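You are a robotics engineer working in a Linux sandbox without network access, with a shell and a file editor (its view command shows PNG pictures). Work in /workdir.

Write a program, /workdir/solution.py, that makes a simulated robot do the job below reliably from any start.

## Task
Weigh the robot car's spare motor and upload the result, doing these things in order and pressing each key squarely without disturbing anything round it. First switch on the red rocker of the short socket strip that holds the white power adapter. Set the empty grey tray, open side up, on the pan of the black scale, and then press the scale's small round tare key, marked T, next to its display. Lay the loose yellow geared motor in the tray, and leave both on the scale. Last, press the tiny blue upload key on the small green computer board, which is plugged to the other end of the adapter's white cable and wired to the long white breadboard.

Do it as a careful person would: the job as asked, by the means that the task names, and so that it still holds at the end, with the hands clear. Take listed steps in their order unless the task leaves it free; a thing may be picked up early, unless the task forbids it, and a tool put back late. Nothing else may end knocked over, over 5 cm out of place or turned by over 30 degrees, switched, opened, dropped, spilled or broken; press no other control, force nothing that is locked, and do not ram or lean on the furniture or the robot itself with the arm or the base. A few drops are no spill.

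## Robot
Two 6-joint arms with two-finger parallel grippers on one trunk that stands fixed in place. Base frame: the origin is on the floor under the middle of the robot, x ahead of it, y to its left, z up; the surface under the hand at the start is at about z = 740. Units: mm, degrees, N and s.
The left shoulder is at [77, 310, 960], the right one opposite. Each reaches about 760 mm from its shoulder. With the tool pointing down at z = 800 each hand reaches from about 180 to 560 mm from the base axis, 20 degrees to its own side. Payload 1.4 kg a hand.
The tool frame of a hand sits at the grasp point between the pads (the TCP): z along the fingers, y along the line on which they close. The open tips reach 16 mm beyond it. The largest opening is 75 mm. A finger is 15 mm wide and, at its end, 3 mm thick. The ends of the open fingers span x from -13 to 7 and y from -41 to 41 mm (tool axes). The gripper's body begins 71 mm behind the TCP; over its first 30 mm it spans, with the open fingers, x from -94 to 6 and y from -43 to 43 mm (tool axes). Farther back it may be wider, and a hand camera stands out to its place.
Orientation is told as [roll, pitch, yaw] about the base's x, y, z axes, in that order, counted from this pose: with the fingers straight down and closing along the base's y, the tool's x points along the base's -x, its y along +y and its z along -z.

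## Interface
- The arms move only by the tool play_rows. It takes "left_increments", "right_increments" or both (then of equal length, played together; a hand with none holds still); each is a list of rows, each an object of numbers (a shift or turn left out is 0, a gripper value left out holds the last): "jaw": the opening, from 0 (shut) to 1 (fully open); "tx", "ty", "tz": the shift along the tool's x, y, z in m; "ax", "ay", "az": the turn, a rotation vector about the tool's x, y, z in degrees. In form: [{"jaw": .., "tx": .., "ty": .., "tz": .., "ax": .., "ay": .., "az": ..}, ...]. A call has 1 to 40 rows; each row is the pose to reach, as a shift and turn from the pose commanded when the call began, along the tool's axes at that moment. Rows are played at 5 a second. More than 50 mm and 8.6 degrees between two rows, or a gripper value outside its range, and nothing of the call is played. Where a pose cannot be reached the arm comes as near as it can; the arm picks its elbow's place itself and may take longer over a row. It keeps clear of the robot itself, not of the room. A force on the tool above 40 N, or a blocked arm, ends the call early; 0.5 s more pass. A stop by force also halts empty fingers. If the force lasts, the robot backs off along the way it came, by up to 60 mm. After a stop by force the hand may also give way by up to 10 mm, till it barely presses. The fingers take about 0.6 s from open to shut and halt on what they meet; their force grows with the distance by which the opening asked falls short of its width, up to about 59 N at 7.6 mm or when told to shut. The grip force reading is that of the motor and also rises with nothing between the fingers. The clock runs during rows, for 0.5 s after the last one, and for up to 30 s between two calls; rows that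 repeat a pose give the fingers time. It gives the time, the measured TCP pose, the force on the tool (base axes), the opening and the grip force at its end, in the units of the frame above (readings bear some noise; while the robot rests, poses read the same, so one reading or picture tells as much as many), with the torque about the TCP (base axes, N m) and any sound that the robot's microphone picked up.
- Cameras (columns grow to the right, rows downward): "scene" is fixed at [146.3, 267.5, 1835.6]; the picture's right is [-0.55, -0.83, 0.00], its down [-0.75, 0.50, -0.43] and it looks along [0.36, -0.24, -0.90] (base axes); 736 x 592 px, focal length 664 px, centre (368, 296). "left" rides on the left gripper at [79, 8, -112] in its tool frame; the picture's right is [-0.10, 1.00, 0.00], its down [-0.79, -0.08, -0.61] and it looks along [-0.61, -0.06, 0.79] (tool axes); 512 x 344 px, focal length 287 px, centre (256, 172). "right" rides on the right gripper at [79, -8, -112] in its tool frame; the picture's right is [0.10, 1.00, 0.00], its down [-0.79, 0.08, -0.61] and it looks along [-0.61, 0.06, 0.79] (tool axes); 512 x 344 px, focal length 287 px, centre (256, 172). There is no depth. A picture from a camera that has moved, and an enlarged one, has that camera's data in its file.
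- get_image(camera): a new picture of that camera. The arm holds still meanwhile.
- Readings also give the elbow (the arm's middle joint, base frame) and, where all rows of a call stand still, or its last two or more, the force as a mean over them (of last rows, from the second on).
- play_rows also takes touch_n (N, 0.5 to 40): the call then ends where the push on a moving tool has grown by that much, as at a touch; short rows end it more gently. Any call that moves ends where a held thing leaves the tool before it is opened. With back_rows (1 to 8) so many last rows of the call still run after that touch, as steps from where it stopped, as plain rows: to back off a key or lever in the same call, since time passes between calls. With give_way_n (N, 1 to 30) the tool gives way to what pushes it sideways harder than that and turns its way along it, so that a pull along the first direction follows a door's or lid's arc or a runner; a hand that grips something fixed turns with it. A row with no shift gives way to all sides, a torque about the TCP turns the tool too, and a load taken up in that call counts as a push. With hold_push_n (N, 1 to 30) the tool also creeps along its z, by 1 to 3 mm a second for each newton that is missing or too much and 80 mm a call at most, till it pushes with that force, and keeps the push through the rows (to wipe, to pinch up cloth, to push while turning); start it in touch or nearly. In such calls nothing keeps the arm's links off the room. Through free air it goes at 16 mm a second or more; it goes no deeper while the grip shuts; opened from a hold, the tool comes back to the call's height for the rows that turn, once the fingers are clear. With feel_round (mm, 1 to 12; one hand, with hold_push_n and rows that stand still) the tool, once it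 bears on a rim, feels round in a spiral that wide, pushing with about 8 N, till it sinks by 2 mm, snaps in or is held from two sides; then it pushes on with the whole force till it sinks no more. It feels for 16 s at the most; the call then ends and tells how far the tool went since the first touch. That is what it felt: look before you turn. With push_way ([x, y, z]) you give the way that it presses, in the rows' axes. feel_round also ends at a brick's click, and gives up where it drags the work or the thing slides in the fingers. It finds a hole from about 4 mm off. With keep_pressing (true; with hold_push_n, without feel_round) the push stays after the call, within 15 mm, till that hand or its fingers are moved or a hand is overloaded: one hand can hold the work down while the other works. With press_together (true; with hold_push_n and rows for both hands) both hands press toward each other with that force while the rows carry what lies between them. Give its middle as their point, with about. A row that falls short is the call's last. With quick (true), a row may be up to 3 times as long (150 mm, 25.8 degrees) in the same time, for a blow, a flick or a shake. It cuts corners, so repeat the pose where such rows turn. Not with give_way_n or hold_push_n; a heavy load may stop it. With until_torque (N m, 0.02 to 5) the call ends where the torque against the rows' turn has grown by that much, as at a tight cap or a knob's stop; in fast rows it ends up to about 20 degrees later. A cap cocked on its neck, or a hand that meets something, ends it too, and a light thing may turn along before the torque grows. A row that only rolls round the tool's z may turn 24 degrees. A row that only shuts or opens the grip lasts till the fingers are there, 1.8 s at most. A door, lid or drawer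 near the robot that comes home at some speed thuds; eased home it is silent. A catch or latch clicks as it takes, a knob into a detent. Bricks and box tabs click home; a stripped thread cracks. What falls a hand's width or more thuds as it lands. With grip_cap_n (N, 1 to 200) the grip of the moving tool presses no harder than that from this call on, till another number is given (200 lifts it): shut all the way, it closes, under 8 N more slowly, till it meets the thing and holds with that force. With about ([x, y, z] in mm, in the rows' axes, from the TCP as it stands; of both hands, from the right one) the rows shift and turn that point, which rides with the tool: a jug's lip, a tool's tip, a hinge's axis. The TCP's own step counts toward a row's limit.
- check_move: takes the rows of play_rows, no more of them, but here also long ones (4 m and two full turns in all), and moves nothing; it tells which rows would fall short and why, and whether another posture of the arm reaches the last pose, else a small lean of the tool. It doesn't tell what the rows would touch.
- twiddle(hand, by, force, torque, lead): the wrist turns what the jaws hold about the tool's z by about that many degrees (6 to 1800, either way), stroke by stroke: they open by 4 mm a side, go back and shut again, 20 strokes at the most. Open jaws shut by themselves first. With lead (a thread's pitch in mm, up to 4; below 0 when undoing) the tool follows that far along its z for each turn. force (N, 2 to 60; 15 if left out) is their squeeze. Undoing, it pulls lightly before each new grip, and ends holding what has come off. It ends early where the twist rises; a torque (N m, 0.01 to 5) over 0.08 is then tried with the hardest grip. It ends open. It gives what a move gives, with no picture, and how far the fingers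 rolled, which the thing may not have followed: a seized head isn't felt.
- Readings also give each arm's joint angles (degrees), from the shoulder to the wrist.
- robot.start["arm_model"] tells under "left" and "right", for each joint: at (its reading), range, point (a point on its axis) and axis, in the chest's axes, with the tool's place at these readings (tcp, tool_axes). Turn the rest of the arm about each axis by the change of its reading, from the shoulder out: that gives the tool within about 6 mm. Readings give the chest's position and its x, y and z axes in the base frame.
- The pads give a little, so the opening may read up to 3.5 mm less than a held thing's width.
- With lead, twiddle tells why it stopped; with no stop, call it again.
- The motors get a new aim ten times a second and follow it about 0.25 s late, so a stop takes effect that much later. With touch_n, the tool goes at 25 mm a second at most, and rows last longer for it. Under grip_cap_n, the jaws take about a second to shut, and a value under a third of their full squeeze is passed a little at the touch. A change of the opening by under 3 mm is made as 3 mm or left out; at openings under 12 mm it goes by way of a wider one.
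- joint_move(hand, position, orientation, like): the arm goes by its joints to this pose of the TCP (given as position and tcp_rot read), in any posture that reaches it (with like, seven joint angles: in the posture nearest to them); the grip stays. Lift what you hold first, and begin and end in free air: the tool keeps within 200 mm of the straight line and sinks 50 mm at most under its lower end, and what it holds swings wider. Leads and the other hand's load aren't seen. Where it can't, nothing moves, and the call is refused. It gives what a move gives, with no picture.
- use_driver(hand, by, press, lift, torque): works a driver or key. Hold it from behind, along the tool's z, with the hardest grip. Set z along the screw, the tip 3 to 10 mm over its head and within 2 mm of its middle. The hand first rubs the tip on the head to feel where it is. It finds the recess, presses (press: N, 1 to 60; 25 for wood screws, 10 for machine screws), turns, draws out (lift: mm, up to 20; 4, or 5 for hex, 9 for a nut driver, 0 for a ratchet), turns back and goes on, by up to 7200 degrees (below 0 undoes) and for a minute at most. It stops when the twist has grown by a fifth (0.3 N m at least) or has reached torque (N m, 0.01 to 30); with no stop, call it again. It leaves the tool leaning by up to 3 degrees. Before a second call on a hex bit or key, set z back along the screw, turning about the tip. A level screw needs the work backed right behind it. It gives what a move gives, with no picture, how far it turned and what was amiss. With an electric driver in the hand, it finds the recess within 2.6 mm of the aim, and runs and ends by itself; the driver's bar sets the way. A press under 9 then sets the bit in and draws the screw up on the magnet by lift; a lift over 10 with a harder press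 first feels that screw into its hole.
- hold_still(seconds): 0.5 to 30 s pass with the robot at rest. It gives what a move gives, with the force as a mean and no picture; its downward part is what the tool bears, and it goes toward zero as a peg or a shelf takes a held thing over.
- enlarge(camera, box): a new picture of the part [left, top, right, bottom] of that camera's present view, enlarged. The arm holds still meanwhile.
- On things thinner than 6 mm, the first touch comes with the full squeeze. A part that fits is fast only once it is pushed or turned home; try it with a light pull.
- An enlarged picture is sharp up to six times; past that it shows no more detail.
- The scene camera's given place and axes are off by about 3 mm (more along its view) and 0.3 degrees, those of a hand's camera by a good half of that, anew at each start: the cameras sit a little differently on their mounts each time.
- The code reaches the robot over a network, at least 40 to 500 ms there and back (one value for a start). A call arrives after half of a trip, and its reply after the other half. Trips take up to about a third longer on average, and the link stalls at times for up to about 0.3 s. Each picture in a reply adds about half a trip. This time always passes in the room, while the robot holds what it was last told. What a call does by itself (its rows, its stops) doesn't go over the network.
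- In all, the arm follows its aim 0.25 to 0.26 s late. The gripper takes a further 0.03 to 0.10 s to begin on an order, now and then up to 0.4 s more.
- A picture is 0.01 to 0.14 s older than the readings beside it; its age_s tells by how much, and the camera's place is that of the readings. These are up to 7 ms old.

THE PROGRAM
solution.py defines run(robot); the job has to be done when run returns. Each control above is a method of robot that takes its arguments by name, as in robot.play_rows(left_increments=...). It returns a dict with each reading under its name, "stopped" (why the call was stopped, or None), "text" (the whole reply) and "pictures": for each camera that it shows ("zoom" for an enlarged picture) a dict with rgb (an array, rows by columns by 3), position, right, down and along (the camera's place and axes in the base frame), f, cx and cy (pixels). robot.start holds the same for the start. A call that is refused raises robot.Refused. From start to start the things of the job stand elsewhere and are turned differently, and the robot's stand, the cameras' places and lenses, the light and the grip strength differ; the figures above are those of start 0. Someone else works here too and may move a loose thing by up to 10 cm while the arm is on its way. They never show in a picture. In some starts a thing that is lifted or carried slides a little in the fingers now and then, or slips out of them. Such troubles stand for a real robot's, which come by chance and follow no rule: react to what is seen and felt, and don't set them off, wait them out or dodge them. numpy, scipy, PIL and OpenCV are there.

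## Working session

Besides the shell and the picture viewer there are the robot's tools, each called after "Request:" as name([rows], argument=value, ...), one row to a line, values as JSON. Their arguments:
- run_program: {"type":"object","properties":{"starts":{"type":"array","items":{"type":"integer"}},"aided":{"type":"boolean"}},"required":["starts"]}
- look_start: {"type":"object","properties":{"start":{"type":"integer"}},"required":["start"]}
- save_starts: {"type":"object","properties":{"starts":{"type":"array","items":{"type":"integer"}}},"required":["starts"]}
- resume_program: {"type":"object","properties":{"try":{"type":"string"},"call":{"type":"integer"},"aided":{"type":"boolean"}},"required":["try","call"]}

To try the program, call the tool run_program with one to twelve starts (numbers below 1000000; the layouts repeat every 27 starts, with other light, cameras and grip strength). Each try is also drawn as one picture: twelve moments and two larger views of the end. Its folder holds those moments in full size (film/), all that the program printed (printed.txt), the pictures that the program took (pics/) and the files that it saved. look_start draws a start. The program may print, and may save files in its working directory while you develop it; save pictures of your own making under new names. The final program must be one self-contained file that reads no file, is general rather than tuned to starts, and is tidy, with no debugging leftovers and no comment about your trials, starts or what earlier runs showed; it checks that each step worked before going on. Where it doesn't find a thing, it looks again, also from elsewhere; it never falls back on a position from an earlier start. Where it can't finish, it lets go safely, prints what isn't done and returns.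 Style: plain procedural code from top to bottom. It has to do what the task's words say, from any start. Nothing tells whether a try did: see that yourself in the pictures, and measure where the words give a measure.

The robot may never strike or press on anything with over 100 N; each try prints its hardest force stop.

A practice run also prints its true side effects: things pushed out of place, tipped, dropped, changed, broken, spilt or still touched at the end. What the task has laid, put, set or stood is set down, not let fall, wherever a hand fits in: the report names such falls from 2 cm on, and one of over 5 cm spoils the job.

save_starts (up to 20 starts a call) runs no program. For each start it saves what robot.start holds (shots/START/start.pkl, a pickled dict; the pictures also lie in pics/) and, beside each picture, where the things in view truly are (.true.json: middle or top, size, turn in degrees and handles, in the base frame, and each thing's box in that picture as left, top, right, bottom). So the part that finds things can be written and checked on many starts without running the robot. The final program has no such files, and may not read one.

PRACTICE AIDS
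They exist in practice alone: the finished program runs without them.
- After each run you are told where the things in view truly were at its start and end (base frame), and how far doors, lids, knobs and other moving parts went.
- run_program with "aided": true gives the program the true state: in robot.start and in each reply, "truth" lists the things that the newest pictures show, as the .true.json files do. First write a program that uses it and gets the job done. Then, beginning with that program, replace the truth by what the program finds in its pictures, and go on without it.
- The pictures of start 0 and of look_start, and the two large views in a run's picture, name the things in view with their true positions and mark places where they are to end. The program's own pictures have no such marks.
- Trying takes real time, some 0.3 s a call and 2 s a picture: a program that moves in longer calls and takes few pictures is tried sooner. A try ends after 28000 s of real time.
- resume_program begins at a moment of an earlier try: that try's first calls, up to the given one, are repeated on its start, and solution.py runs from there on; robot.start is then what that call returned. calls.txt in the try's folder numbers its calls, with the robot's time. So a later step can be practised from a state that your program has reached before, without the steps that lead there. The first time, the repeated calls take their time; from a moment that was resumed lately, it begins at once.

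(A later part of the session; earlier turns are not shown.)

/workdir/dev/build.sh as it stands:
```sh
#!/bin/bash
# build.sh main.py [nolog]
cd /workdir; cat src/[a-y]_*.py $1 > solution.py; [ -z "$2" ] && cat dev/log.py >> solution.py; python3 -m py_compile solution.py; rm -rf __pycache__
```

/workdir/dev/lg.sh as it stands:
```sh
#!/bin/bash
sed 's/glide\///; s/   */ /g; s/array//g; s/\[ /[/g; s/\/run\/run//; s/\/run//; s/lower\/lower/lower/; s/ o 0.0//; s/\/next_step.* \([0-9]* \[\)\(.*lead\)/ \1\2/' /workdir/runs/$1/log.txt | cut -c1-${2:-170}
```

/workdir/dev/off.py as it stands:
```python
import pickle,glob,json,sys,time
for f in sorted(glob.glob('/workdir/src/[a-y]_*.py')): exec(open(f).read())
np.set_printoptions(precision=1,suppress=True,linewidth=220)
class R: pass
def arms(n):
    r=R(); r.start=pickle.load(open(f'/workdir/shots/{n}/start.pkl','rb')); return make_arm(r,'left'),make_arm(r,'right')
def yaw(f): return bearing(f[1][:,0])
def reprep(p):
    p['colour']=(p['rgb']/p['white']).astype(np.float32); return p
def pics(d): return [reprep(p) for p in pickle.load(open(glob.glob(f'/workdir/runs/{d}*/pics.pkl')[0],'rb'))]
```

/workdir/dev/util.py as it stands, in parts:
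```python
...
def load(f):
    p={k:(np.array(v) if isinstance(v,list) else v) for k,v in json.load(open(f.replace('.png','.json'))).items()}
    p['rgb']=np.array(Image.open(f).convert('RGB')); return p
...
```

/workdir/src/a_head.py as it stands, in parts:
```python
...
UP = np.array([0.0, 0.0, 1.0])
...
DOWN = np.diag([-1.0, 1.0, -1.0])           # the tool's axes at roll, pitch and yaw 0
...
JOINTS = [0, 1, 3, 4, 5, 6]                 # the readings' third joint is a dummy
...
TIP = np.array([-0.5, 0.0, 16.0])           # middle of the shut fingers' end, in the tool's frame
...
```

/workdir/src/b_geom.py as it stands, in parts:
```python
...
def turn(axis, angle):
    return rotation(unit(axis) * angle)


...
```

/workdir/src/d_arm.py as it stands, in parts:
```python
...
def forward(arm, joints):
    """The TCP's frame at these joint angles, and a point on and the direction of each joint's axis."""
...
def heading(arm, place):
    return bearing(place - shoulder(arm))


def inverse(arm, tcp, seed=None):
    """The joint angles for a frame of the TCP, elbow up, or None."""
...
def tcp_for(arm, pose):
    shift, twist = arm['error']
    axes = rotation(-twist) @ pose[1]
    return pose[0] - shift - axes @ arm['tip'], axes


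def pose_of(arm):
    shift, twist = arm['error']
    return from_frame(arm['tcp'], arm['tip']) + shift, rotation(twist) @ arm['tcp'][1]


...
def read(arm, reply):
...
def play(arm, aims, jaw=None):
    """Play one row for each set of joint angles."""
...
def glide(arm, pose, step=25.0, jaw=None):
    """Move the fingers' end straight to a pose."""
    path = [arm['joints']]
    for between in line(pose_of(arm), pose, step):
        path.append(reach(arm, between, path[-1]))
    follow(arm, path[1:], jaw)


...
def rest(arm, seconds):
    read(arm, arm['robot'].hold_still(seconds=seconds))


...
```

```bash
cd /workdir && head -5 runs/016_start28/calls.txt | cut -c1-250; grep -n -E " 28[5-9]\.[0-9]| 29[0-2]\.[0-9]" runs/016_start28/calls.txt | cut -c1-220; ls dev; python3 - <<'E'
import pickle,numpy as np
np.set_printoptions(precision=2,suppress=True,linewidth=200)
s=pickle.load(open('shots/28/start.pkl','rb'))
for k,v in s['arm_model']['right'].items(): print(k,np.array(v).tolist())
E
```

```text
1 1.5 s joint_move
2 1.8 s get_image
3 2.3 s enlarge
4 4.0 s joint_move
5 6.1 s play_rows
216:216 285.9 s play_rows
217:217 287.4 s play_rows
218:218 288.8 s hold_still
219:219 289.0 s enlarge
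220:220 290.4 s play_rows
221:221 291.6 s play_rows
222:222 292.7 s play_rows
a.png
b.png
build.sh
e1.py
e2.py
e3.py
e4.py
e5.py
ed.py
kin.py
lg.sh
lib0.py
log.py
m0.png
m1.png
m2.png
m3.png
m4.png
mont.py
off.py
pv.py
t1.py
t10.py
t11.py
t12.py
t13.py
t14.py
t15.py
t16.py
t17.py
t18.py
t19.py
t2.py
t20.py
t21.py
t22.py
t3.py
t4.py
t5.py
t6.py
t7.py
t8.py
t9.py
util.py
vis.py
at [28.13, 11.74, 0.0, 83.7, 85.01, 89.69, 27.65]
range [[-148.0, 173.0], [-88.0, 118.0], [0.0, 0.0], [2.0, 175.0], [-88.0, 88.0], [2.0, 178.0], [-118.0, 118.0]]
point [[60.0, -300.0, -40.9], [77.6, -290.5, 0.0], [77.6, -290.5, 0.0], [125.0, -265.2, 258.5], [345.1, -147.5, 295.0], [379.4, -129.2, 220.7], [344.3, -147.8, 185.7]]
axis [[0.0, 0.0, 1.0], [-0.4715, 0.8819, 0.0], [0.0, 0.0, 0.0], [-0.4715, 0.8819, 0.0], [-0.4715, 0.8819, 0.0], [-0.8818, -0.4715, 0.0079], [-0.0095, 0.0011, -1.0]]
slides [False, False, False, False, False, False, False]
tcp [299.0, -148.0, 55.1]
tool_axes [[-0.9999, -0.0083, 0.0095], [-0.0083, 1.0, 0.0012], [-0.0095, 0.0011, -1.0]]
```

```bash
cd /workdir && cat > dev/x1.py <<'E'
np.set_printoptions(precision=2,suppress=True,linewidth=220)
def run(robot):
    import pickle
    hand='right'
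    arm = dict(robot=robot, hand=hand, model=robot.start['arm_model'][hand], tip=TIP, white=np.ones(3), error=np.zeros((2, 3)))
    read(arm, robot.start); arm['aim']=arm['joints']+np.array([-0.08,0.77,-0.13,-0.41,0.54,0.29])
    def show(t):
        r=arm['reply']; print('%.1f'%r['time_s'],t,np.array(r['right_position']),np.array(r['right_joint angles'])[JOINTS],arm['joints'],'lead',arm['aim']-arm['joints'],np.array(r['right_force']))
    show('start')
    for i in range(4): rest(arm,0.5); show('rest')
    for i in range(3): play(arm,[arm['aim']]); show('zero')
    for d in (0.6,-0.6,0.6,-0.6):
        play(arm,[arm['aim']+np.eye(6)[3]*d]); show('J4 %+.1f'%d)
        for i in range(3): rest(arm,0.5); show('  rest')
    for d in (0.3,0.3,0.3):
        play(arm,[arm['aim']+np.eye(6)[1]*d]); show('J2 %+.1f'%d)
        for i in range(3): rest(arm,0.5); show('  rest')
E
dev/build.sh dev/x1.py nolog
```

```text
(no output)
```

Request:
resume_program(try="016_start28", call=219, aided=true)

```text
start 28: the program ran to its end; ended at 328 s after 35 calls; force stops 0; side effects: jumper is still touched; picture: runs/017_start28/film.png
truly, at the start (base frame, mm): short socket rail switch middle [619.0, 235.0, 784.0], turned to -12.0 degrees (shut -12.0, open 12.0); grey recycling tray middle [339.0, 14.0, 751.0], turned 79.0 degrees; kitchen scale pan top [540.0, -52.0, 758.0], turned 0.0 degrees; kitchen scale tare button middle [595.0, -156.0, 759.0], slid to -0.0 (shut 0.0, open 2.0); geared motor middle [301.0, -195.0, 751.0], turned -19.0 degrees; grey recycling tray floor top [339.0, 14.0, 742.0], turned 79.0 degrees; marker pen middle [430.0, -340.0, 749.0], turned -70.0 degrees; kitchen scale middle [540.0, -70.0, 749.0], turned 0.0 degrees
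truly, at the end (base frame, mm): short socket rail switch middle [621.0, 235.0, 784.0], turned to 12.0 degrees (shut -12.0, open 12.0); grey recycling tray middle [546.0, -57.0, 769.0], turned -179.0 degrees; kitchen scale pan top [540.0, -52.0, 758.0], turned 0.0 degrees; kitchen scale tare button middle [595.0, -156.0, 759.0], slid to -0.0 (shut 0.0, open 2.0); geared motor middle [514.0, -59.0, 773.0], turned 44.0 degrees; grey recycling tray floor top [546.0, -57.0, 760.0], turned -179.0 degrees; upload button middle [702.0, -319.0, 751.0], slid to -0.0 (shut 0.0, open 1.0); jumper wire middle [741.0, -302.0, 800.0]; single-board computer middle [701.0, -293.0, 750.0], turned -54.0 degrees; jumper wire middle [721.0, -273.0, 810.0]; flat data plug middle [750.0, -327.0, 754.0], turned 36.0 degrees; jumper wire middle [736.0, -255.0, 802.0]; indicator light middle [770.0, -325.0, 760.0], turned -54.0 degrees; computer power plug middle [651.0, -288.0, 744.0], turned -54.0 degrees; long breadboard middle [740.0, -255.0, 751.0], turned -54.0 degrees; jumper wire middle [742.0, -244.0, 812.0]
truly, parts that move: short socket rail switch turns from -12 (shut) to 12 (open) degrees: -12 at the start, -12 to 12 on the way, 12 at the end; kitchen scale tare button slides from 0 (shut) to 2 (open) mm: -0 at the start, -0 to 2 on the way, -0 at the end; upload button slides from 0 (shut) to 1 (open) mm: -0 at the start, -0 to -0 on the way, -0 at the end
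.3 -0.4  0.7]
313.0   rest [ 734.7 -313.8  775.9] [  3.7  79.3  35.1  27.2  94.6 -87.3] [  3.67  79.21  35.31  27.06  94.52 -87.37] lead [-0.04  0.16 -0.03  0.19  0.43  0.17] [-1.9  1.   0.8]
314.2   rest [ 734.7 -313.8  775.9] [  3.7  79.3  35.1  27.2  94.6 -87.3] [  3.69  79.27  35.18  27.14  94.6  -87.28] lead [-0.06  0.1   0.1   0.11  0.36  0.08] [-1.8  0.6  0.2]
315.1 J2 +0.3 [ 734.3 -313.6  774.9] [  3.7  79.8  34.1  28.   94.6 -87.3] [  3.73  79.85  34.01  28.14  94.68 -87.28] lead [-0.1  -0.18  1.27 -0.89  0.28  0.07] [-3.6 -0.3  1.5]
316.3   rest [ 734.5 -313.6  775.1] [  3.7  79.9  33.9  28.2  94.6 -87.3] [  3.73  79.77  34.18  27.95  94.68 -87.29] lead [-0.1  -0.11  1.11 -0.7   0.27  0.08] [3.6 0.6 0.7]
317.5   rest [ 734.5 -313.6  775. ] [  3.7  79.9  33.9  28.2  94.6 -87.3] [  3.73  79.96  33.76  28.28  94.68 -87.28] lead [-0.1  -0.29  1.53 -1.03  0.28  0.08] [3.7 1.  0.3]
318.6   rest [ 734.4 -313.6  774.9] [  3.7  79.9  33.9  28.2  94.6 -87.3] [  3.73  79.91  33.88  28.21  94.68 -87.28] lead [-0.1  -0.24  1.4  -0.95  0.28  0.08] [ 2.7 -0.1  0.4]
319.5 J2 +0.3 [ 730.6 -313.9  770.2] [  3.7  78.9  36.8  26.7  94.6 -87.3] [  3.72  78.88  36.84  26.68  94.65 -87.25] lead [-0.09  1.09 -1.55  0.57  0.3   0.05] [-8.5  0.   0.4]
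320.7   rest [ 730.6 -313.9  770.1] [  3.7  78.9  36.8  26.7  94.6 -87.3] [  3.72  78.89  36.84  26.67  94.65 -87.25] lead [-0.09  1.08 -1.55  0.58  0.3   0.05] [-9.2  0.2  1.7]
321.9   rest [ 730.7 -313.9  770.1] [  3.7  78.9  36.8  26.7  94.6 -87.3] [  3.72  78.95  36.73  26.72  94.65 -87.25] lead [-0.09  1.02 -1.44  0.53  0.3   0.05] [-9.2 -0.8  1.7]
323.0   rest [ 730.7 -313.9  770.2] [  3.7  78.9  36.8  26.7  94.6 -87.3] [  3.72  78.93  36.73  26.74  94.65 -87.25] lead [-0.09  1.03 -1.44  0.52  0.3   0.05] [-9.4 -0.2  2. ]
323.9 J2 +0.3 [ 731.7 -314.3  768.5] [  3.7  79.7  35.6  27.   94.9 -87.3] [  3.76  79.65  35.78  26.89  94.98 -87.34] lead [-0.13  0.62 -0.49  0.36 -0.02  0.13] [4.4 0.4 1. ]
325.1   rest [ 731.6 -314.2  768.1] [  3.7  79.7  35.6  27.   94.9 -87.3] [  3.77  79.8   35.5   27.12  94.98 -87.32] lead [-0.14  0.47 -0.21  0.13 -0.02  0.12] [-0.9  0.5  1. ]
326.3   rest [ 731.5 -314.2  768. ] [  3.7  79.7  35.6  27.   94.9 -87.3] [  3.77  79.75  35.62  27.05  94.98 -87.32] lead [-0.14  0.51 -0.33  0.2  -0.02  0.12] [-0.5 -0.1  0.4]
327.5   rest [ 731.5 -314.2  768. ] [  3.7  79.7  35.6  27.   94.9 -87.3] [  3.77  79.75  35.62  27.05  94.98 -87.32] lead [-0.14  0.51 -0.33  0.2  -0.02  0.12] [-1.2 -0.6  0.4]
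```

```bash
cd /workdir && cut -c1-200 runs/017_start28/printed.txt | sed 's/   */ /g'
```

```text
289.0 start [ 734.4 -313.1 780.6] [ 3.7 78.6 35.4 27.7 94.4 -87.5] [ 3.71 78.6 35.42 27.66 94.42 -87.49] lead [-0.08 0.77 -0.13 -0.41 0.54 0.29] [-0.9 -0.5 1.5]
290.2 rest [ 734.4 -313.2 780.5] [ 3.7 78.6 35.4 27.7 94.4 -87.5] [ 3.7 78.6 35.43 27.64 94.41 -87.5 ] lead [-0.07 0.76 -0.14 -0.39 0.55 0.3 ] [-1.6 0.1 0.9]
291.4 rest [ 734.3 -313.2 780.4] [ 3.7 78.6 35.4 27.7 94.4 -87.5] [ 3.7 78.56 35.54 27.57 94.41 -87.5 ] lead [-0.07 0.81 -0.26 -0.32 0.55 0.3 ] [-0.7 -0.6 1.4]
292.6 rest [ 734.3 -313.3 780.3] [ 3.7 78.6 35.4 27.7 94.4 -87.5] [ 3.69 78.56 35.55 27.56 94.4 -87.51] lead [-0.06 0.8 -0.27 -0.3 0.55 0.31] [-0.7 0.4 1.1]
293.8 rest [ 734.3 -313.3 780.2] [ 3.7 78.6 35.4 27.7 94.4 -87.5] [ 3.69 78.57 35.56 27.54 94.4 -87.51] lead [-0.06 0.79 -0.27 -0.29 0.55 0.31] [-1.1 0. 1.9]
294.7 zero [ 734.3 -313.4 780.2] [ 3.7 78.6 35.4 27.7 94.4 -87.5] [ 3.68 78.73 35.17 27.87 94.39 -87.51] lead [-0.05 0.64 0.11 -0.62 0.56 0.31] [-0.4 -1.6 0.9]
295.6 zero [ 734.3 -313.4 780.1] [ 3.7 78.6 35.4 27.7 94.4 -87.5] [ 3.68 78.74 35.18 27.86 94.39 -87.51] lead [-0.05 0.63 0.11 -0.6 0.56 0.31] [-1.3 -0.1 1.2]
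296.5 zero [ 734.3 -313.3 780. ] [ 3.7 78.6 35.5 27.7 94.4 -87.5] [ 3.69 78.76 35.17 27.85 94.4 -87.5 ] lead [-0.06 0.61 0.12 -0.6 0.56 0.3 ] [-1.5 0.6 1.3]
297.4 J4 +0.6 [ 734.5 -313.8 779.6] [ 3.7 79. 34.7 28.1 94.5 -87.4] [ 3.69 79.21 34.28 28.39 94.6 -87.39] lead [-0.06 0.15 1. -0.54 0.36 0.19] [-4. 0.1 2.2]
298.6 rest [ 734.5 -313.5 779.8] [ 3.7 79. 34.7 28.1 94.6 -87.4] [ 3.7 79.14 34.39 28.36 94.55 -87.46] lead [-0.08 0.23 0.9 -0.5 0.41 0.26] [0.2 0. 1. ]
299.8 rest [ 734.5 -313.6 779.7] [ 3.7 79. 34.7 28.1 94.6 -87.4] [ 3.69 79.15 34.4 28.34 94.54 -87.47] lead [-0.07 0.22 0.89 -0.49 0.42 0.27] [1.4 0. 0.7]
300.9 rest [ 734.4 -313.6 779.6] [ 3.7 79. 34.7 28.1 94.6 -87.4] [ 3.7 79.1 34.52 28.27 94.54 -87.47] lead [-0.07 0.27 0.77 -0.41 0.42 0.27] [-0.2 0.3 1.4]
301.8 J4 -0.6 [ 735.1 -313.5 779.6] [ 3.7 78.9 35.1 27.5 94.6 -87.4] [ 3.7 78.89 35.17 27.43 94.55 -87.36] lead [-0.07 0.48 0.12 -0.18 0.41 0.15] [-7.7 -0.6 2.2]
303.0 rest [ 735.1 -313.5 779.8] [ 3.7 78.9 35.1 27.5 94.6 -87.4] [ 3.7 78.87 35.17 27.45 94.55 -87.36] lead [-0.07 0.5 0.12 -0.2 0.41 0.15] [-0.9 -0.2 1.4]
304.1 rest [ 735.1 -313.5 779.7] [ 3.7 78.9 35.1 27.5 94.6 -87.4] [ 3.7 78.88 35.17 27.44 94.55 -87.36] lead [-0.07 0.49 0.12 -0.19 0.41 0.15] [-0.6 -0.1 0.9]
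305.3 rest [ 735.1 -313.5 779.7] [ 3.7 78.9 35.1 27.5 94.6 -87.4] [ 3.7 78.88 35.17 27.44 94.55 -87.36] lead [-0.07 0.49 0.12 -0.19 0.41 0.15] [-2.1 0.6 1.7]
306.2 J4 +0.6 [ 732.7 -314.4 776.2] [ 3.6 78.7 36. 27.3 94.6 -87.4] [ 3.66 78.73 35.99 27.27 94.64 -87.33] lead [-0.03 0.64 -0.71 0.58 0.32 0.13] [-15.7 -1.1 2.7]
307.4 rest [ 733.9 -314. 777.9] [ 3.7 78.9 35.3 27.6 94.6 -87.4] [ 3.68 78.87 35.45 27.48 94.59 -87.41] lead [-0.05 0.5 -0.16 0.38 0.36 0.21] [-1.3 0.1 1.5]
308.6 rest [ 733.9 -314. 777.9] [ 3.7 78.9 35.3 27.6 94.6 -87.3] [ 3.68 78.87 35.45 27.48 94.59 -87.41] lead [-0.05 0.5 -0.16 0.38 0.36 0.21] [-0.2 -0.5 1.1]
309.8 rest [ 733.8 -314. 777.8] [ 3.7 79. 35.3 27.6 94.6 -87.3] [ 3.7 78.88 35.44 27.48 94.67 -87.32] lead [-0.07 0.49 -0.15 0.37 0.29 0.12] [-1.3 1.4 -0.1]
310.6 J4 -0.6 [ 734.7 -313.7 776.1] [ 3.7 79.3 35.1 27.2 94.6 -87.3] [ 3.68 79.19 35.3 27.09 94.53 -87.36] lead [-0.05 0.18 -0.02 0.16 0.43 0.16] [-0.2 -0.1 -0.2]
311.8 rest [ 734.7 -313.8 776. ] [ 3.7 79.3 35.1 27.2 94.6 -87.3] [ 3.67 79.2 35.31 27.08 94.52 -87.37] lead [-0.04 0.17 -0.03 0.18 0.43 0.17] [-2.3 -0.4 0.7]
313.0 rest [ 734.7 -313.8 775.9] [ 3.7 79.3 35.1 27.2 94.6 -87.3] [ 3.67 79.21 35.31 27.06 94.52 -87.37] lead [-0.04 0.16 -0.03 0.19 0.43 0.17] [-1.9 1. 0.8]
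314.2 rest [ 734.7 -313.8 775.9] [ 3.7 79.3 35.1 27.2 94.6 -87.3] [ 3.69 79.27 35.18 27.14 94.6 -87.28] lead [-0.06 0.1 0.1 0.11 0.36 0.08] [-1.8 0.6 0.2]
315.1 J2 +0.3 [ 734.3 -313.6 774.9] [ 3.7 79.8 34.1 28. 94.6 -87.3] [ 3.73 79.85 34.01 28.14 94.68 -87.28] lead [-0.1 -0.18 1.27 -0.89 0.28 0.07] [-3.6 -0.3 1.5]
316.3 rest [ 734.5 -313.6 775.1] [ 3.7 79.9 33.9 28.2 94.6 -87.3] [ 3.73 79.77 34.18 27.95 94.68 -87.29] lead [-0.1 -0.11 1.11 -0.7 0.27 0.08] [3.6 0.6 0.7]
317.5 rest [ 734.5 -313.6 775. ] [ 3.7 79.9 33.9 28.2 94.6 -87.3] [ 3.73 79.96 33.76 28.28 94.68 -87.28] lead [-0.1 -0.29 1.53 -1.03 0.28 0.08] [3.7 1. 0.3]
318.6 rest [ 734.4 -313.6 774.9] [ 3.7 79.9 33.9 28.2 94.6 -87.3] [ 3.73 79.91 33.88 28.21 94.68 -87.28] lead [-0.1 -0.24 1.4 -0.95 0.28 0.08] [ 2.7 -0.1 0.4]
319.5 J2 +0.3 [ 730.6 -313.9 770.2] [ 3.7 78.9 36.8 26.7 94.6 -87.3] [ 3.72 78.88 36.84 26.68 94.65 -87.25] lead [-0.09 1.09 -1.55 0.57 0.3 0.05] [-8.5 0. 0.4]
320.7 rest [ 730.6 -313.9 770.1] [ 3.7 78.9 36.8 26.7 94.6 -87.3] [ 3.72 78.89 36.84 26.67 94.65 -87.25] lead [-0.09 1.08 -1.55 0.58 0.3 0.05] [-9.2 0.2 1.7]
321.9 rest [ 730.7 -313.9 770.1] [ 3.7 78.9 36.8 26.7 94.6 -87.3] [ 3.72 78.95 36.73 26.72 94.65 -87.25] lead [-0.09 1.02 -1.44 0.53 0.3 0.05] [-9.2 -0.8 1.7]
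323.0 rest [ 730.7 -313.9 770.2] [ 3.7 78.9 36.8 26.7 94.6 -87.3] [ 3.72 78.93 36.73 26.74 94.65 -87.25] lead [-0.09 1.03 -1.44 0.52 0.3 0.05] [-9.4 -0.2 2. ]
323.9 J2 +0.3 [ 731.7 -314.3 768.5] [ 3.7 79.7 35.6 27. 94.9 -87.3] [ 3.76 79.65 35.78 26.89 94.98 -87.34] lead [-0.13 0.62 -0.49 0.36 -0.02 0.13] [4.4 0.4 1. ]
325.1 rest [ 731.6 -314.2 768.1] [ 3.7 79.7 35.6 27. 94.9 -87.3] [ 3.77 79.8 35.5 27.12 94.98 -87.32] lead [-0.14 0.47 -0.21 0.13 -0.02 0.12] [-0.9 0.5 1. ]
326.3 rest [ 731.5 -314.2 768. ] [ 3.7 79.7 35.6 27. 94.9 -87.3] [ 3.77 79.75 35.62 27.05 94.98 -87.32] lead [-0.14 0.51 -0.33 0.2 -0.02 0.12] [-0.5 -0.1 0.4]
327.5 rest [ 731.5 -314.2 768. ] [ 3.7 79.7 35.6 27. 94.9 -87.3] [ 3.77 79.75 35.62 27.05 94.98 -87.32] lead [-0.14 0.51 -0.33 0.2 -0.02 0.12] [-1.2 -0.6 0.4]
```

```bash
cd /workdir && cat > dev/x2.py <<'E'
np.set_printoptions(precision=2,suppress=True,linewidth=220)
def run(robot):
    import pickle
    hand='right'
    arm = dict(robot=robot, hand=hand, model=robot.start['arm_model'][hand], tip=TIP, white=np.ones(3), error=np.zeros((2, 3)))
    read(arm, robot.start); arm['aim']=arm['joints']+np.array([-0.08,0.77,-0.13,-0.41,0.54,0.29])
    D=[]
    def show(t):
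        r=arm['reply']; D.append(dict(tag=t,aim=arm['aim'].copy(),q=arm['joints'].copy(),raw=np.array(r['right_joint angles'])[JOINTS],F=np.array(r['right_force']),T=np.array(r['right_torque']),tcp=arm['tcp'],t=r['time_s']))
    def step(d,tag,n=1):
        a=arm['aim']; play(arm,[a+np.array(d)*(k+1)/n for k in range(n)]); show('m'+tag); rest(arm,3.0); show(tag)
    for tilt in (0,14,28):
        tip,axes=pose_of(arm)
        goal=(np.array([740-0*tilt,-314,840.]),turn([0,-1,0],14 if tilt else 0)@axes)
        glide(arm,goal,8); rest(arm,3.0); show('base')
        for i in range(8): step([0,0.3,0,0,0,0],'J2+')
        for i in range(4): step([0,0,0,0.5,0,0],'J4+')
        for i in range(4): step([0,0,0,-0.5,0,0],'J4-')
        for i in range(4): step([0,0.3,0,0,0,0],'J2+n5',5)
    pickle.dump((D,arm['model']),open('D.pkl','wb'))
E
dev/build.sh dev/x2.py nolog
```

```text
(no output)
```

Request:
resume_program(try="016_start28", call=219, aided=true)

```text
start 28: the program ran to its end; ended at 595 s after 126 calls; force stops 0; side effects: none; picture: runs/018_start28/film.png
truly, at the start (base frame, mm): short socket rail switch middle [619.0, 235.0, 784.0], turned to -12.0 degrees (shut -12.0, open 12.0); grey recycling tray middle [339.0, 14.0, 751.0], turned 79.0 degrees; kitchen scale pan top [540.0, -52.0, 758.0], turned 0.0 degrees; kitchen scale tare button middle [595.0, -156.0, 759.0], slid to -0.0 (shut 0.0, open 2.0); geared motor middle [301.0, -195.0, 751.0], turned -19.0 degrees; grey recycling tray floor top [339.0, 14.0, 742.0], turned 79.0 degrees; marker pen middle [430.0, -340.0, 749.0], turned -70.0 degrees; kitchen scale middle [540.0, -70.0, 749.0], turned 0.0 degrees
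truly, at the end (base frame, mm): short socket rail switch middle [621.0, 235.0, 784.0], turned to 12.0 degrees (shut -12.0, open 12.0); grey recycling tray middle [546.0, -57.0, 769.0], turned -179.0 degrees; kitchen scale pan top [540.0, -52.0, 758.0], turned 0.0 degrees; kitchen scale tare button middle [595.0, -156.0, 759.0], slid to -0.0 (shut 0.0, open 2.0); geared motor middle [514.0, -59.0, 773.0], turned 44.0 degrees; grey recycling tray floor top [546.0, -57.0, 760.0], turned -179.0 degrees; upload button middle [702.0, -319.0, 751.0], slid to -0.0 (shut 0.0, open 1.0); jumper wire middle [721.0, -273.0, 810.0]; jumper wire middle [741.0, -302.0, 800.0]; jumper wire middle [736.0, -255.0, 802.0]; jumper wire middle [742.0, -244.0, 812.0]; jumper wire middle [696.0, -239.0, 774.0]; single-board computer middle [701.0, -293.0, 750.0], turned -54.0 degrees; jumper wire middle [802.0, -344.0, 828.0]; jumper wire middle [755.0, -226.0, 815.0]; flat data plug middle [750.0, -327.0, 754.0], turned 36.0 degrees
truly, parts that move: short socket rail switch turns from -12 (shut) to 12 (open) degrees: -12 at the start, -12 to 12 on the way, 12 at the end; kitchen scale tare button slides from 0 (shut) to 2 (open) mm: -0 at the start, -0 to -0 on the way, -0 at the end; upload button slides from 0 (shut) to 1 (open) mm: -0 at the start, -0 to -0 on the way, -0 at the end
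```

```bash
cd /workdir/dev && cat > t23.py <<'E'
exec(open('off.py').read())
np.set_printoptions(precision=2,suppress=True,linewidth=220)
D,model=pickle.load(open(sys.argv[1],'rb')); arm=dict(model=model)
for d in D:
    if d['tag'][0]=='m': continue
    tcp,points,spins=forward(arm,d['q'])
    tau=(np.cross(spins,tcp[0]-points)/1000)@d['F']+spins@d['T']
    print(d['tag'].ljust(6),'q',d['raw'][1:5],'lead',(d['aim']-d['q'])[1:5],'tau',tau[1:5],'dpos',d['tcp'][0]-forward(arm,d['aim'])[0][0])
E
python3 t23.py ../runs/018_start28/D.pkl | sed 's/   */ /g'
```

```text
base q [71.4 34.3 35.9 94.5] lead [-0.35 -1.58 1.42 0.14] tau [1.25 0.91 0.44 0.03] dpos [ -1.2 1.76 -11.46]
J2+ q [72. 32.2 37.7 94.5] lead [-0.58 0.34 -0.27 0.13] tau [-0.35 -1.27 -1.44 -0.34] dpos [-0.78 2.19 -5.06]
J2+ q [70.7 35.6 35.8 94.5] lead [ 0.71 -2.51 1.19 0.08] tau [1.48 1.81 1.45 0.17] dpos [-3.23 1.73 -6.47]
J2+ q [71.8 32.7 37.1 94.5] lead [ 0.01 0.35 -0.07 0.15] tau [-1.73 -1.97 -1.57 -0.24] dpos [1.03 1.86 2.22]
J2+ q [71.8 33.2 37. 94.5] lead [ 0.26 -0.14 -0.03 0.18] tau [-0.26 -0.31 -0.25 -0.15] dpos [0. 1.7 1.71]
J2+ q [72.1 32.8 37.2 94.5] lead [ 0.31 0.24 -0.16 0.21] tau [-0.5 -0.52 -0.38 -0.09] dpos [1. 1.23 4.6 ]
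J2+ q [72.6 32.9 37.1 94.5] lead [ 0.06 0.22 -0.1 0.12] tau [-0.86 -1.18 -1.04 -0.18] dpos [0.61 1.67 1.88]
J2+ q [72.9 32.4 37.4 94.5] lead [ 0.19 0.35 -0.16 0.13] tau [-1.25 -1.51 -1.24 -0.12] dpos [1.14 1.61 4.06]
J2+ q [72.8 33.8 36.8 94.5] lead [ 0.56 -0.96 0.28 0.07] tau [0.23 0.44 0.44 0.02] dpos [-1.21 1.45 0.33]
J4+ q [72.7 33.7 37.2 94.5] lead [ 0.7 -1.02 0.61 0.15] tau [-0.64 -0.52 -0.3 -0.02] dpos [0.06 1.46 2.24]
J4+ q [73.2 32.9 38. 94.5] lead [ 0.08 -0.01 0.12 0.19] tau [-0.73 -1.25 -1.21 -0.29] dpos [0.63 1.36 0.94]
J4+ q [73.6 33.1 38.7 94.5] lead [-0.32 -0.11 -0.09 0.16] tau [-0.54 -0.99 -0.97 -0.18] dpos [-1.38 1.26 -4.68]
J4+ q [73.6 33.3 38.8 94.5] lead [-0.12 -0.6 0.5 0.18] tau [-0.01 -0.26 -0.33 -0.06] dpos [-0.68 0.97 -4.32]
J4- q [73. 34.1 38. 94.5] lead [ 0.19 -0.91 0.5 0.14] tau [0.51 0.75 0.68 0.15] dpos [-1.08 1.26 -2.98]
J4- q [73.8 32.3 38.8 94.5] lead [-0.57 0.82 -0.77 0.16] tau [-0.63 -0.74 -0.61 -0.09] dpos [-0.87 0.86 -2.76]
J4- q [73.4 33.2 37.7 94.6] lead [ 0.07 -0.56 0.16 0.06] tau [0.47 0.35 0.19 0.03] dpos [-1.24 0.76 -2.66]
J4- q [73.2 33.4 37.2 94.6] lead [ 0.19 -0.72 0.1 0.13] tau [ 0.33 0.21 0.09 -0.06] dpos [-1.71 0.75 -2.57]
J2+n5 q [72.3 35.2 36.2 94.6] lead [ 1.3 -2.33 0.91 0.14] tau [1.28 1.61 1.33 0.32] dpos [-2.34 0.59 0.81]
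J2+n5 q [72.7 34.6 36.3 94.6] lead [ 1.37 -2.09 1.11 0.13] tau [-0.05 0.56 0.74 0.15] dpos [-0.66 0.64 3.67]
J2+n5 q [73.3 34.7 36.1 94.6] lead [ 1.03 -1.96 1.11 0.13] tau [0.87 0.99 0.77 0.14] dpos [-0.96 0.98 0.74]
J2+n5 q [74.5 33.3 36.8 94.6] lead [ 0.1 -0.63 0.51 0.08] tau [-0.93 -0.99 -0.75 -0.17] dpos [-0.34 0.72 -2. ]
base q [61. 63.9 7.3 95.6] lead [-0.91 -0.82 -0.39 0.19] tau [1.38 1.29 0.68 0.14] dpos [ -6.45 -0.6 -17.68]
J2+ q [61. 63.8 7.1 95.6] lead [-0.65 -0.6 -0.27 0.15] tau [1.11 0.99 0.52 0.11] dpos [ -4.69 -0.17 -12.8 ]
J2+ q [61. 63.5 7.2 95.6] lead [-0.32 -0.42 -0.17 0.15] tau [0.74 0.71 0.37 0.03] dpos [-3.02 -0.23 -7.53]
J2+ q [61. 63.4 7. 95.6] lead [ 0.01 -0.42 -0. 0.16] tau [ 0.69 0.77 0.43 -0.02] dpos [-1.93 0.62 -3.35]
J2+ q [60.9 63.5 6.9 95.6] lead [ 0.3 -0.42 0.1 0.17] tau [ 0.04 -0.1 -0.04 -0.15] dpos [-1.02 0.46 0.32]
J2+ q [61. 63.4 7. 95.6] lead [ 0.5 -0.26 -0.07 0.08] tau [0.13 0.83 0.58 0.24] dpos [-0.4 0.7 3.28]
J2+ q [60.9 63.6 6.7 95.6] lead [ 0.95 -0.6 0.33 0.05] tau [-0.86 -0.47 -0.15 0.07] dpos [0.14 0.95 7.05]
J2+ q [61.4 63.3 7. 95.6] lead [ 0.8 -0.22 -0.1 0.07] tau [-0.36 0.63 0.53 0.27] dpos [0.3 1.1 6.71]
J2+ q [61.5 63.5 6.8 95.6] lead [ 0.91 -0.3 0.08 0.08] tau [-0.26 -0.04 0.04 -0.04] dpos [0.78 1.14 7.96]
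J4+ q [61.5 63.5 7.1 95.6] lead [ 0.89 -0.41 0.4 0.09] tau [-0.67 -0.39 -0.15 0. ] dpos [1.18 1.24 7.96]
J4+ q [61.7 63.3 7.9 95.6] lead [ 0.77 -0.15 0.05 0.06] tau [-0.86 0.23 0.33 0.34] dpos [1.09 1.04 7.44]
J4+ q [61.7 63.3 8.3 95.6] lead [ 0.8 -0.32 0.19 0.04] tau [0.13 0.73 0.5 0.28] dpos [0.82 0.54 7.02]
J4+ q [61.7 63.3 9.1 95.6] lead [ 0.71 -0.15 -0.09 0.06] tau [-0.35 0.56 0.46 0.36] dpos [0.55 0.75 6.28]
J4- q [61.7 63.4 8.8 95.6] lead [ 0.76 -0.32 -0.27 0.07] tau [-0.43 0.14 0.21 0.19] dpos [-0.58 0.34 5.12]
J4- q [61.7 63.3 8.2 95.6] lead [ 0.64 0.01 -0.38 0.02] tau [-0.51 0.06 0.17 0.18] dpos [0.29 0.64 5.84]
J4- q [61.7 63.4 7.3 95.7] lead [ 0.71 -0.25 0.12 0.04] tau [-0.7 -0.31 -0.07 0.07] dpos [0.68 1.04 6.26]
J4- q [61.8 63.2 7.4 95.7] lead [ 0.57 -0.03 -0.47 0.01] tau [-0.08 0.83 0.61 0.2 ] dpos [-0.32 1.34 4.56]
J2+n5 q [61.8 63.3 7.3 95.7] lead [ 0.9 -0.23 -0.3 0.03] tau [-0.79 -0.06 0.13 0.18] dpos [0.08 1.09 7.31]
J2+n5 q [62.2 63.3 7.1 95.6] lead [ 0.75 0.03 -0.31 0.05] tau [-1. -0.2 0.06 0.23] dpos [0.89 1.04 7.46]
J2+n5 q [62.4 63.4 6.9 95.7] lead [ 0.94 -0.3 0.04 0.03] tau [-0.33 0.1 0.14 0.16] dpos [0.82 1.4 8.21]
J2+n5 q [62.6 63.6 6.7 95.6] lead [ 1.01 -0.35 0.12 0.07] tau [-0.71 -0.29 -0.04 0.01] dpos [1.07 0.95 8.85]
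base q [ 58.9 77.6 -17. 96.3] lead [-0.86 0.35 -0.71 0.06] tau [ 0.65 -0.36 -0.09 -0.27] dpos [-1.62 0.39 -9.81]
J2+ q [ 58.9 77.9 -17.2 96.4] lead [-0.55 0.07 -0.43 0.02] tau [ 1.22 0.71 0.34 -0.06] dpos [-1.75 0.74 -7.44]
J2+ q [ 58.9 77.9 -17.2 96.4] lead [-0.2 -0.03 -0.38 0.06] tau [ 0.28 -0.06 0.02 -0.05] dpos [-1.37 0.38 -4.08]
J2+ q [ 58.9 77.9 -17.2 96.4] lead [ 0.08 0.02 -0.41 0.05] tau [-0.09 0.01 0.04 -0.07] dpos [-0.66 0.52 -0.71]
J2+ q [ 58.9 77.9 -17.3 96.4] lead [ 0.43 -0.11 -0.23 0.04] tau [-0.48 -0.29 -0.13 -0.19] dpos [-0.15 0.67 2.94]
J2+ q [ 58.9 77.9 -17.3 96.4] lead [ 0.7 -0.13 -0.19 -0.06] tau [-0.78 -0.39 -0.17 0.18] dpos [0.39 1.12 6.1 ]
J2+ q [ 58.9 77.9 -17.3 96.4] lead [ 0.97 -0.09 -0.2 -0.05] tau [-0.97 -0.22 -0.14 0.21] dpos [1.15 1.07 9.35]
J2+ q [ 59.4 77.9 -17.4 96.4] lead [ 0.79 0.01 -0.11 -0.03] tau [-0.56 0.12 0.04 0.17] dpos [1.42 0.92 8.3 ]
J2+ q [ 59.7 77.9 -17.6 96.4] lead [ 0.77 0.03 -0.01 -0.01] tau [-0.79 0.15 0.06 0.35] dpos [1.71 0.87 8.54]
J4+ q [ 59.7 77.8 -16.9 96.4] lead [ 0.72 0.07 -0.21 -0.07] tau [-0.99 -0.19 -0.13 0.16] dpos [1.37 0.95 7.59]
J4+ q [ 59.8 77.8 -16.3 96.4] lead [ 0.73 0.07 -0.32 -0.01] tau [-0.47 0.07 0. 0.19] dpos [1.24 1.03 7.33]
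J4+ q [ 59.7 77.9 -16.3 96.5] lead [ 0.74 -0. 0.24 -0.04] tau [-0.85 -0.47 -0.25 -0.02] dpos [2.13 1.41 8.86]
J4+ q [ 59.8 77.9 -15.9 96.5] lead [ 0.68 0.05 0.25 -0.1 ] tau [-0.2 0.04 0.01 0.17] dpos [2.23 1.49 8.58]
J4- q [ 59.8 77.8 -15.9 96.4] lead [ 0.63 0.08 -0.24 -0.07] tau [-0.62 0.1 0.01 0.28] dpos [1.23 1.11 6.66]
J4- q [ 59.8 77.9 -16.3 96.4] lead [ 0.66 -0.04 -0.24 -0.01] tau [-0.72 -0.34 -0.16 0.06] dpos [0.74 1.03 6.03]
J4- q [ 59.9 77.8 -16.3 96.4] lead [ 0.58 0.08 -0.68 -0.02] tau [-0.03 0.51 0.25 0.15] dpos [0.17 1.05 4.49]
J4- q [ 59.9 77.8 -16.8 96.5] lead [ 0.56 0.1 -0.69 -0.17] tau [-0.94 -0.17 -0.08 0.22] dpos [0.11 1.27 4.44]
J2+n5 q [ 60. 77.8 -17.2 96.5] lead [ 0.76 0.07 -0.45 -0.1 ] tau [-0.24 0.18 0.09 0.09] dpos [1.02 1.72 7.28]
J2+n5 q [ 60.2 77.8 -17.2 96.5] lead [ 0.89 0.09 -0.41 -0.18] tau [-1.13 -0.49 -0.23 0.12] dpos [1.44 1.57 9.02]
J2+n5 q [ 60.5 77.8 -17.3 96.5] lead [ 0.91 -0.03 -0.2 -0.11] tau [-0.95 -0.28 -0.14 0.1 ] dpos [1.48 2.03 9.05]
J2+n5 q [ 60.7 77.8 -17.4 96.5] lead [ 0.97 -0.04 -0.15 -0.08] tau [-0.6 -0. -0.02 0.23] dpos [1.74 1.79 9.78]
```

```bash
cd /workdir && cat > dev/x2.py <<'E'
np.set_printoptions(precision=2,suppress=True,linewidth=220)
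def run(robot):
    import pickle
    hand='right'
    arm = dict(robot=robot, hand=hand, model=robot.start['arm_model'][hand], tip=TIP, white=np.ones(3), error=np.zeros((2, 3)))
    read(arm, robot.start); arm['aim']=arm['joints']+np.array([-0.08,0.77,-0.13,-0.41,0.54,0.29])
    D=[]
    def show(t):
        r=arm['reply']; D.append(dict(tag=t,aim=arm['aim'].copy(),q=arm['joints'].copy(),raw=np.array(r['right_joint angles'])[JOINTS],F=np.array(r['right_force']),T=np.array(r['right_torque']),tcp=arm['tcp'],t=r['time_s']))
    def step(d,tag,n=1):
        a=arm['aim']; play(arm,[a+np.array(d)*(k+1)/n for k in range(n)]); show(tag)
    for j3 in (34,37,40,43,46,50,55,60,70):
        a=arm['aim']; g=np.array([3.7,70-(j3-34)*0.5,j3,30-(j3-34)*0.8,94.5,-87.5])
        play(arm,[a+(g-a)*(k+1)/12 for k in range(12)]); show('base')
        for i in range(14): step([0,0.25,0,0,0,0],'J%d'%j3,1+i%2)
    pickle.dump((D,arm['model']),open('D.pkl','wb'))
E
dev/build.sh dev/x2.py nolog
```

```text
(no output)
```

Request:
resume_program(try="016_start28", call=219, aided=true)

```text
start 28: the program ran to its end; ended at 444 s after 135 calls; force stops 0; side effects: none; picture: runs/019_start28/film.png
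truly, at the start (base frame, mm): short socket rail switch middle [619.0, 235.0, 784.0], turned to -12.0 degrees (shut -12.0, open 12.0); grey recycling tray middle [339.0, 14.0, 751.0], turned 79.0 degrees; kitchen scale pan top [540.0, -52.0, 758.0], turned 0.0 degrees; kitchen scale tare button middle [595.0, -156.0, 759.0], slid to -0.0 (shut 0.0, open 2.0); geared motor middle [301.0, -195.0, 751.0], turned -19.0 degrees; grey recycling tray floor top [339.0, 14.0, 742.0], turned 79.0 degrees; marker pen middle [430.0, -340.0, 749.0], turned -70.0 degrees; kitchen scale middle [540.0, -70.0, 749.0], turned 0.0 degrees
truly, at the end (base frame, mm): short socket rail switch middle [621.0, 235.0, 784.0], turned to 12.0 degrees (shut -12.0, open 12.0); grey recycling tray middle [546.0, -57.0, 769.0], turned -179.0 degrees; kitchen scale pan top [540.0, -52.0, 758.0], turned 0.0 degrees; kitchen scale tare button middle [595.0, -156.0, 759.0], slid to -0.0 (shut 0.0, open 2.0); geared motor middle [514.0, -59.0, 773.0], turned 44.0 degrees; grey recycling tray floor top [546.0, -57.0, 760.0], turned -179.0 degrees; upload button middle [702.0, -319.0, 751.0], slid to -0.0 (shut 0.0, open 1.0); jumper wire middle [721.0, -273.0, 810.0]; jumper wire middle [741.0, -302.0, 800.0]; jumper wire middle [742.0, -244.0, 812.0]; jumper wire middle [736.0, -255.0, 802.0]; jumper wire middle [802.0, -344.0, 828.0]; jumper wire middle [755.0, -226.0, 815.0]; jumper wire middle [806.0, -407.0, 872.0]; jumper wire middle [808.0, -359.0, 808.0]; jumper wire middle [817.0, -420.0, 892.0]
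truly, parts that move: short socket rail switch turns from -12 (shut) to 12 (open) degrees: -12 at the start, -12 to 12 on the way, 12 at the end; kitchen scale tare button slides from 0 (shut) to 2 (open) mm: -0 at the start, -0 to -0 on the way, -0 at the end; upload button slides from 0 (shut) to 1 (open) mm: -0 at the start, -0 to -0 on the way, -0 at the end
```

```bash
cd /workdir/dev && cat > t24.py <<'E'
exec(open('off.py').read())
np.set_printoptions(precision=1,suppress=True,linewidth=220)
D,model=pickle.load(open(sys.argv[1],'rb')); arm=dict(model=model)
for tag in dict.fromkeys(d['tag'] for d in D):
    if tag=='base': continue
    S=[d for d in D if d['tag']==tag]
    print(tag,'J3',np.array([d['raw'][2] for d in S]),'dx',np.array([(d['tcp'][0]-forward(arm,d['aim'])[0][0])[0] for d in S]))
    print('      dz',np.array([(d['tcp'][0]-forward(arm,d['aim'])[0][0])[2] for d in S]))
E
python3 t24.py ../runs/019_start28/D.pkl | sed 's/   */ /g'
python3 - <<'E'
exec(open('off.py').read())
L,Rr=arms(28)
for err in ([0,0,0,0,0,0],[-8,1,21,2.5,-6.7,0],[-18,1,23,2,-6.6,0],[-25,0,21,2,-6.6,0]):
  Rr['error']=np.reshape(err,(2,3)).astype(float); Rr['tip']=np.array([3,0,13.])
  key=np.array([708,-318,755.])
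  out=[]
  for tilt in range(30,66,5):
    axes = turn(UP, heading(Rr, key)) @ turn([0, -1, 0], tilt) @ turn(UP, 90) @ DOWN
    j=inverse(Rr,tcp_for(Rr,(key,axes))); j2=inverse(Rr,tcp_for(Rr,(key+[5,0,30],axes)))
    out.append('%d:%s/%s'%(tilt,None if j is None else round(j[2]),None if j2 is None else round(j2[2])))
  print(err,out)
E
```

```text
J34 J3 [34.9 34.3 32.3 34.9 33.7 34.5 35.5 33.9 33.1 35. 32.8 34.9 33.3 33.8] dx [-2.1 -1. -1.4 -3.3 -0.6 -0.8 -0.7 0.3 0.9 -0.5 0.3 -2.2 0.5 0.4]
 dz [-9.2 -3.3 -3.6 -7.4 0.7 1.6 3.2 2.7 4.1 2.3 -0.6 -4.8 1.7 3.1]
J37 J3 [36.5 35.8 37.8 37.4 38.4 37.5 36.5 37.4 36.3 37.1 37.8 36.7 37.7 38.4] dx [-1.5 0.5 -1.3 -0.7 -0.3 -0.2 0.8 0.7 2. 0.7 0.4 1.2 0.2 0.4]
 dz [-7.1 -1.5 -1.9 1.8 5.2 4.1 6.3 9.7 9. 8. 9.2 8. 6.6 10.4]
J40 J3 [40.9 40.6 41.2 40.3 40.6 38.7 41.1 40.3 41.9 40.8 41.2 40.9 40.5 40.9] dx [-2.7 -1.7 -1.6 -0.9 -0.5 1.4 -1. -0.1 -1.4 -0.3 -0.2 0.2 0.1 0.2]
 dz [-8.6 -5.2 -2.2 0.6 4. 7. 4.7 6. 5.8 7.8 10.1 10.9 7.3 9.9]
J43 J3 [43.1 43.7 42.7 43.8 43.9 43.2 44. 43.8 44.6 43.3 44. 43.9 44.3 44.7] dx [-1.5 -1.6 -0.7 -1.7 -1.1 0.1 -0.3 0.2 -0.1 0.5 0.2 0.2 -0.1 -0.1]
 dz [-7.1 -3.7 -0.1 0.4 3.8 6.4 9.2 9.2 10.7 7.5 9.6 7.7 6.7 9.8]
J46 J3 [46.5 47. 47.1 46.8 46.4 46.5 46.2 46.2 46.2 46.3 46.5 46.4 46.7 46.1] dx [-2.6 -2.4 -1.9 -1.5 -0.9 -0.7 -0.6 -0.1 0.4 0.2 0.6 0.8 1.1 0.5]
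 dz [-11.3 -8. -5.3 -2.8 -0.6 2.5 4.4 7.4 8.4 8.3 9.6 10.2 11.4 9.2]
J50 J3 [49.7 50.6 50.1 50. 49.9 50.1 50.2 50. 49.9 50.3 50.3 49.8 50. 50.3] dx [-1.1 -1.3 -0.5 -0.5 -0. 0.2 0.1 0.7 0.8 1.4 1.5 1.2 1.2 1. ]
 dz [-8.9 -7.1 -4.7 -1.1 1.5 3.7 6.7 9.1 7.2 10.8 11.2 8.3 10.1 8.9]
J55 J3 [55.3 55.1 55.1 54.7 54.8 54.9 54.8 54.9 54.8 54.7 54.8 54.6 54.7 54.6] dx [-1.5 -1.3 -0.9 -0.5 -0.3 0.2 0.4 0.5 0.8 0.6 0.8 1.3 1.5 1.8]
 dz [-10.2 -7.4 -4.6 -1.5 1.6 4.8 6.3 8.8 9.1 7.5 9.8 7.7 9.2 8.9]
J60 J3 [59.3 59.3 59.2 59.2 59.6 59.4 59.3 59.5 59.6 59.6 59.6 59.6 59.8 59.8] dx [0.1 0.5 0.8 1. 0.8 1.1 1.4 1.6 1.8 1.7 2. 1.9 1.4 1.6]
 dz [-8.1 -5.4 -2.6 -0. 2.2 4.7 6.6 9.4 9.5 9.1 8.7 9.1 9. 9.2]
J70 J3 [69.3 69.7 69.5 69.6 69.5 69.7 69.6 69.6 69.5 69.6 69.7 69.6 69.7 69.7] dx [ 0.5 0.2 -0.2 0.3 0.7 1.1 1.3 1.7 1.5 1.5 1.7 1.6 1.7 1.8]
 dz [-7.3 -5.5 -3.6 -0.5 2.2 5.2 7.1 7.4 5.8 8.3 7.4 6.2 8.8 7.7]
[0, 0, 0, 0, 0, 0] ['30:39/31', '35:54/50', '40:64/61', '45:72/70', '50:78/76', '55:82/81', '60:85/85', '65:88/88']
[-8, 1, 21, 2.5, -6.7, 0] ['30:None/None', '35:None/None', '40:43/38', '45:55/53', '50:64/63', '55:71/70', '60:76/76', '65:80/80']
[-18, 1, 23, 2, -6.6, 0] ['30:None/None', '35:None/None', '40:32/24', '45:49/46', '50:59/57', '55:66/65', '60:72/71', '65:75/76']
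[-25, 0, 21, 2, -6.6, 0] ['30:None/None', '35:None/None', '40:None/None', '45:43/40', '50:55/53', '55:63/62', '60:68/68', '65:72/73']
```

```bash
cd /workdir && dev/lg.sh 016_start1 200 | awk '/STEP 11110/{f=1} f' | grep -v scenepic | head -75 | cut -c1-150
```

```text
(no output)
```

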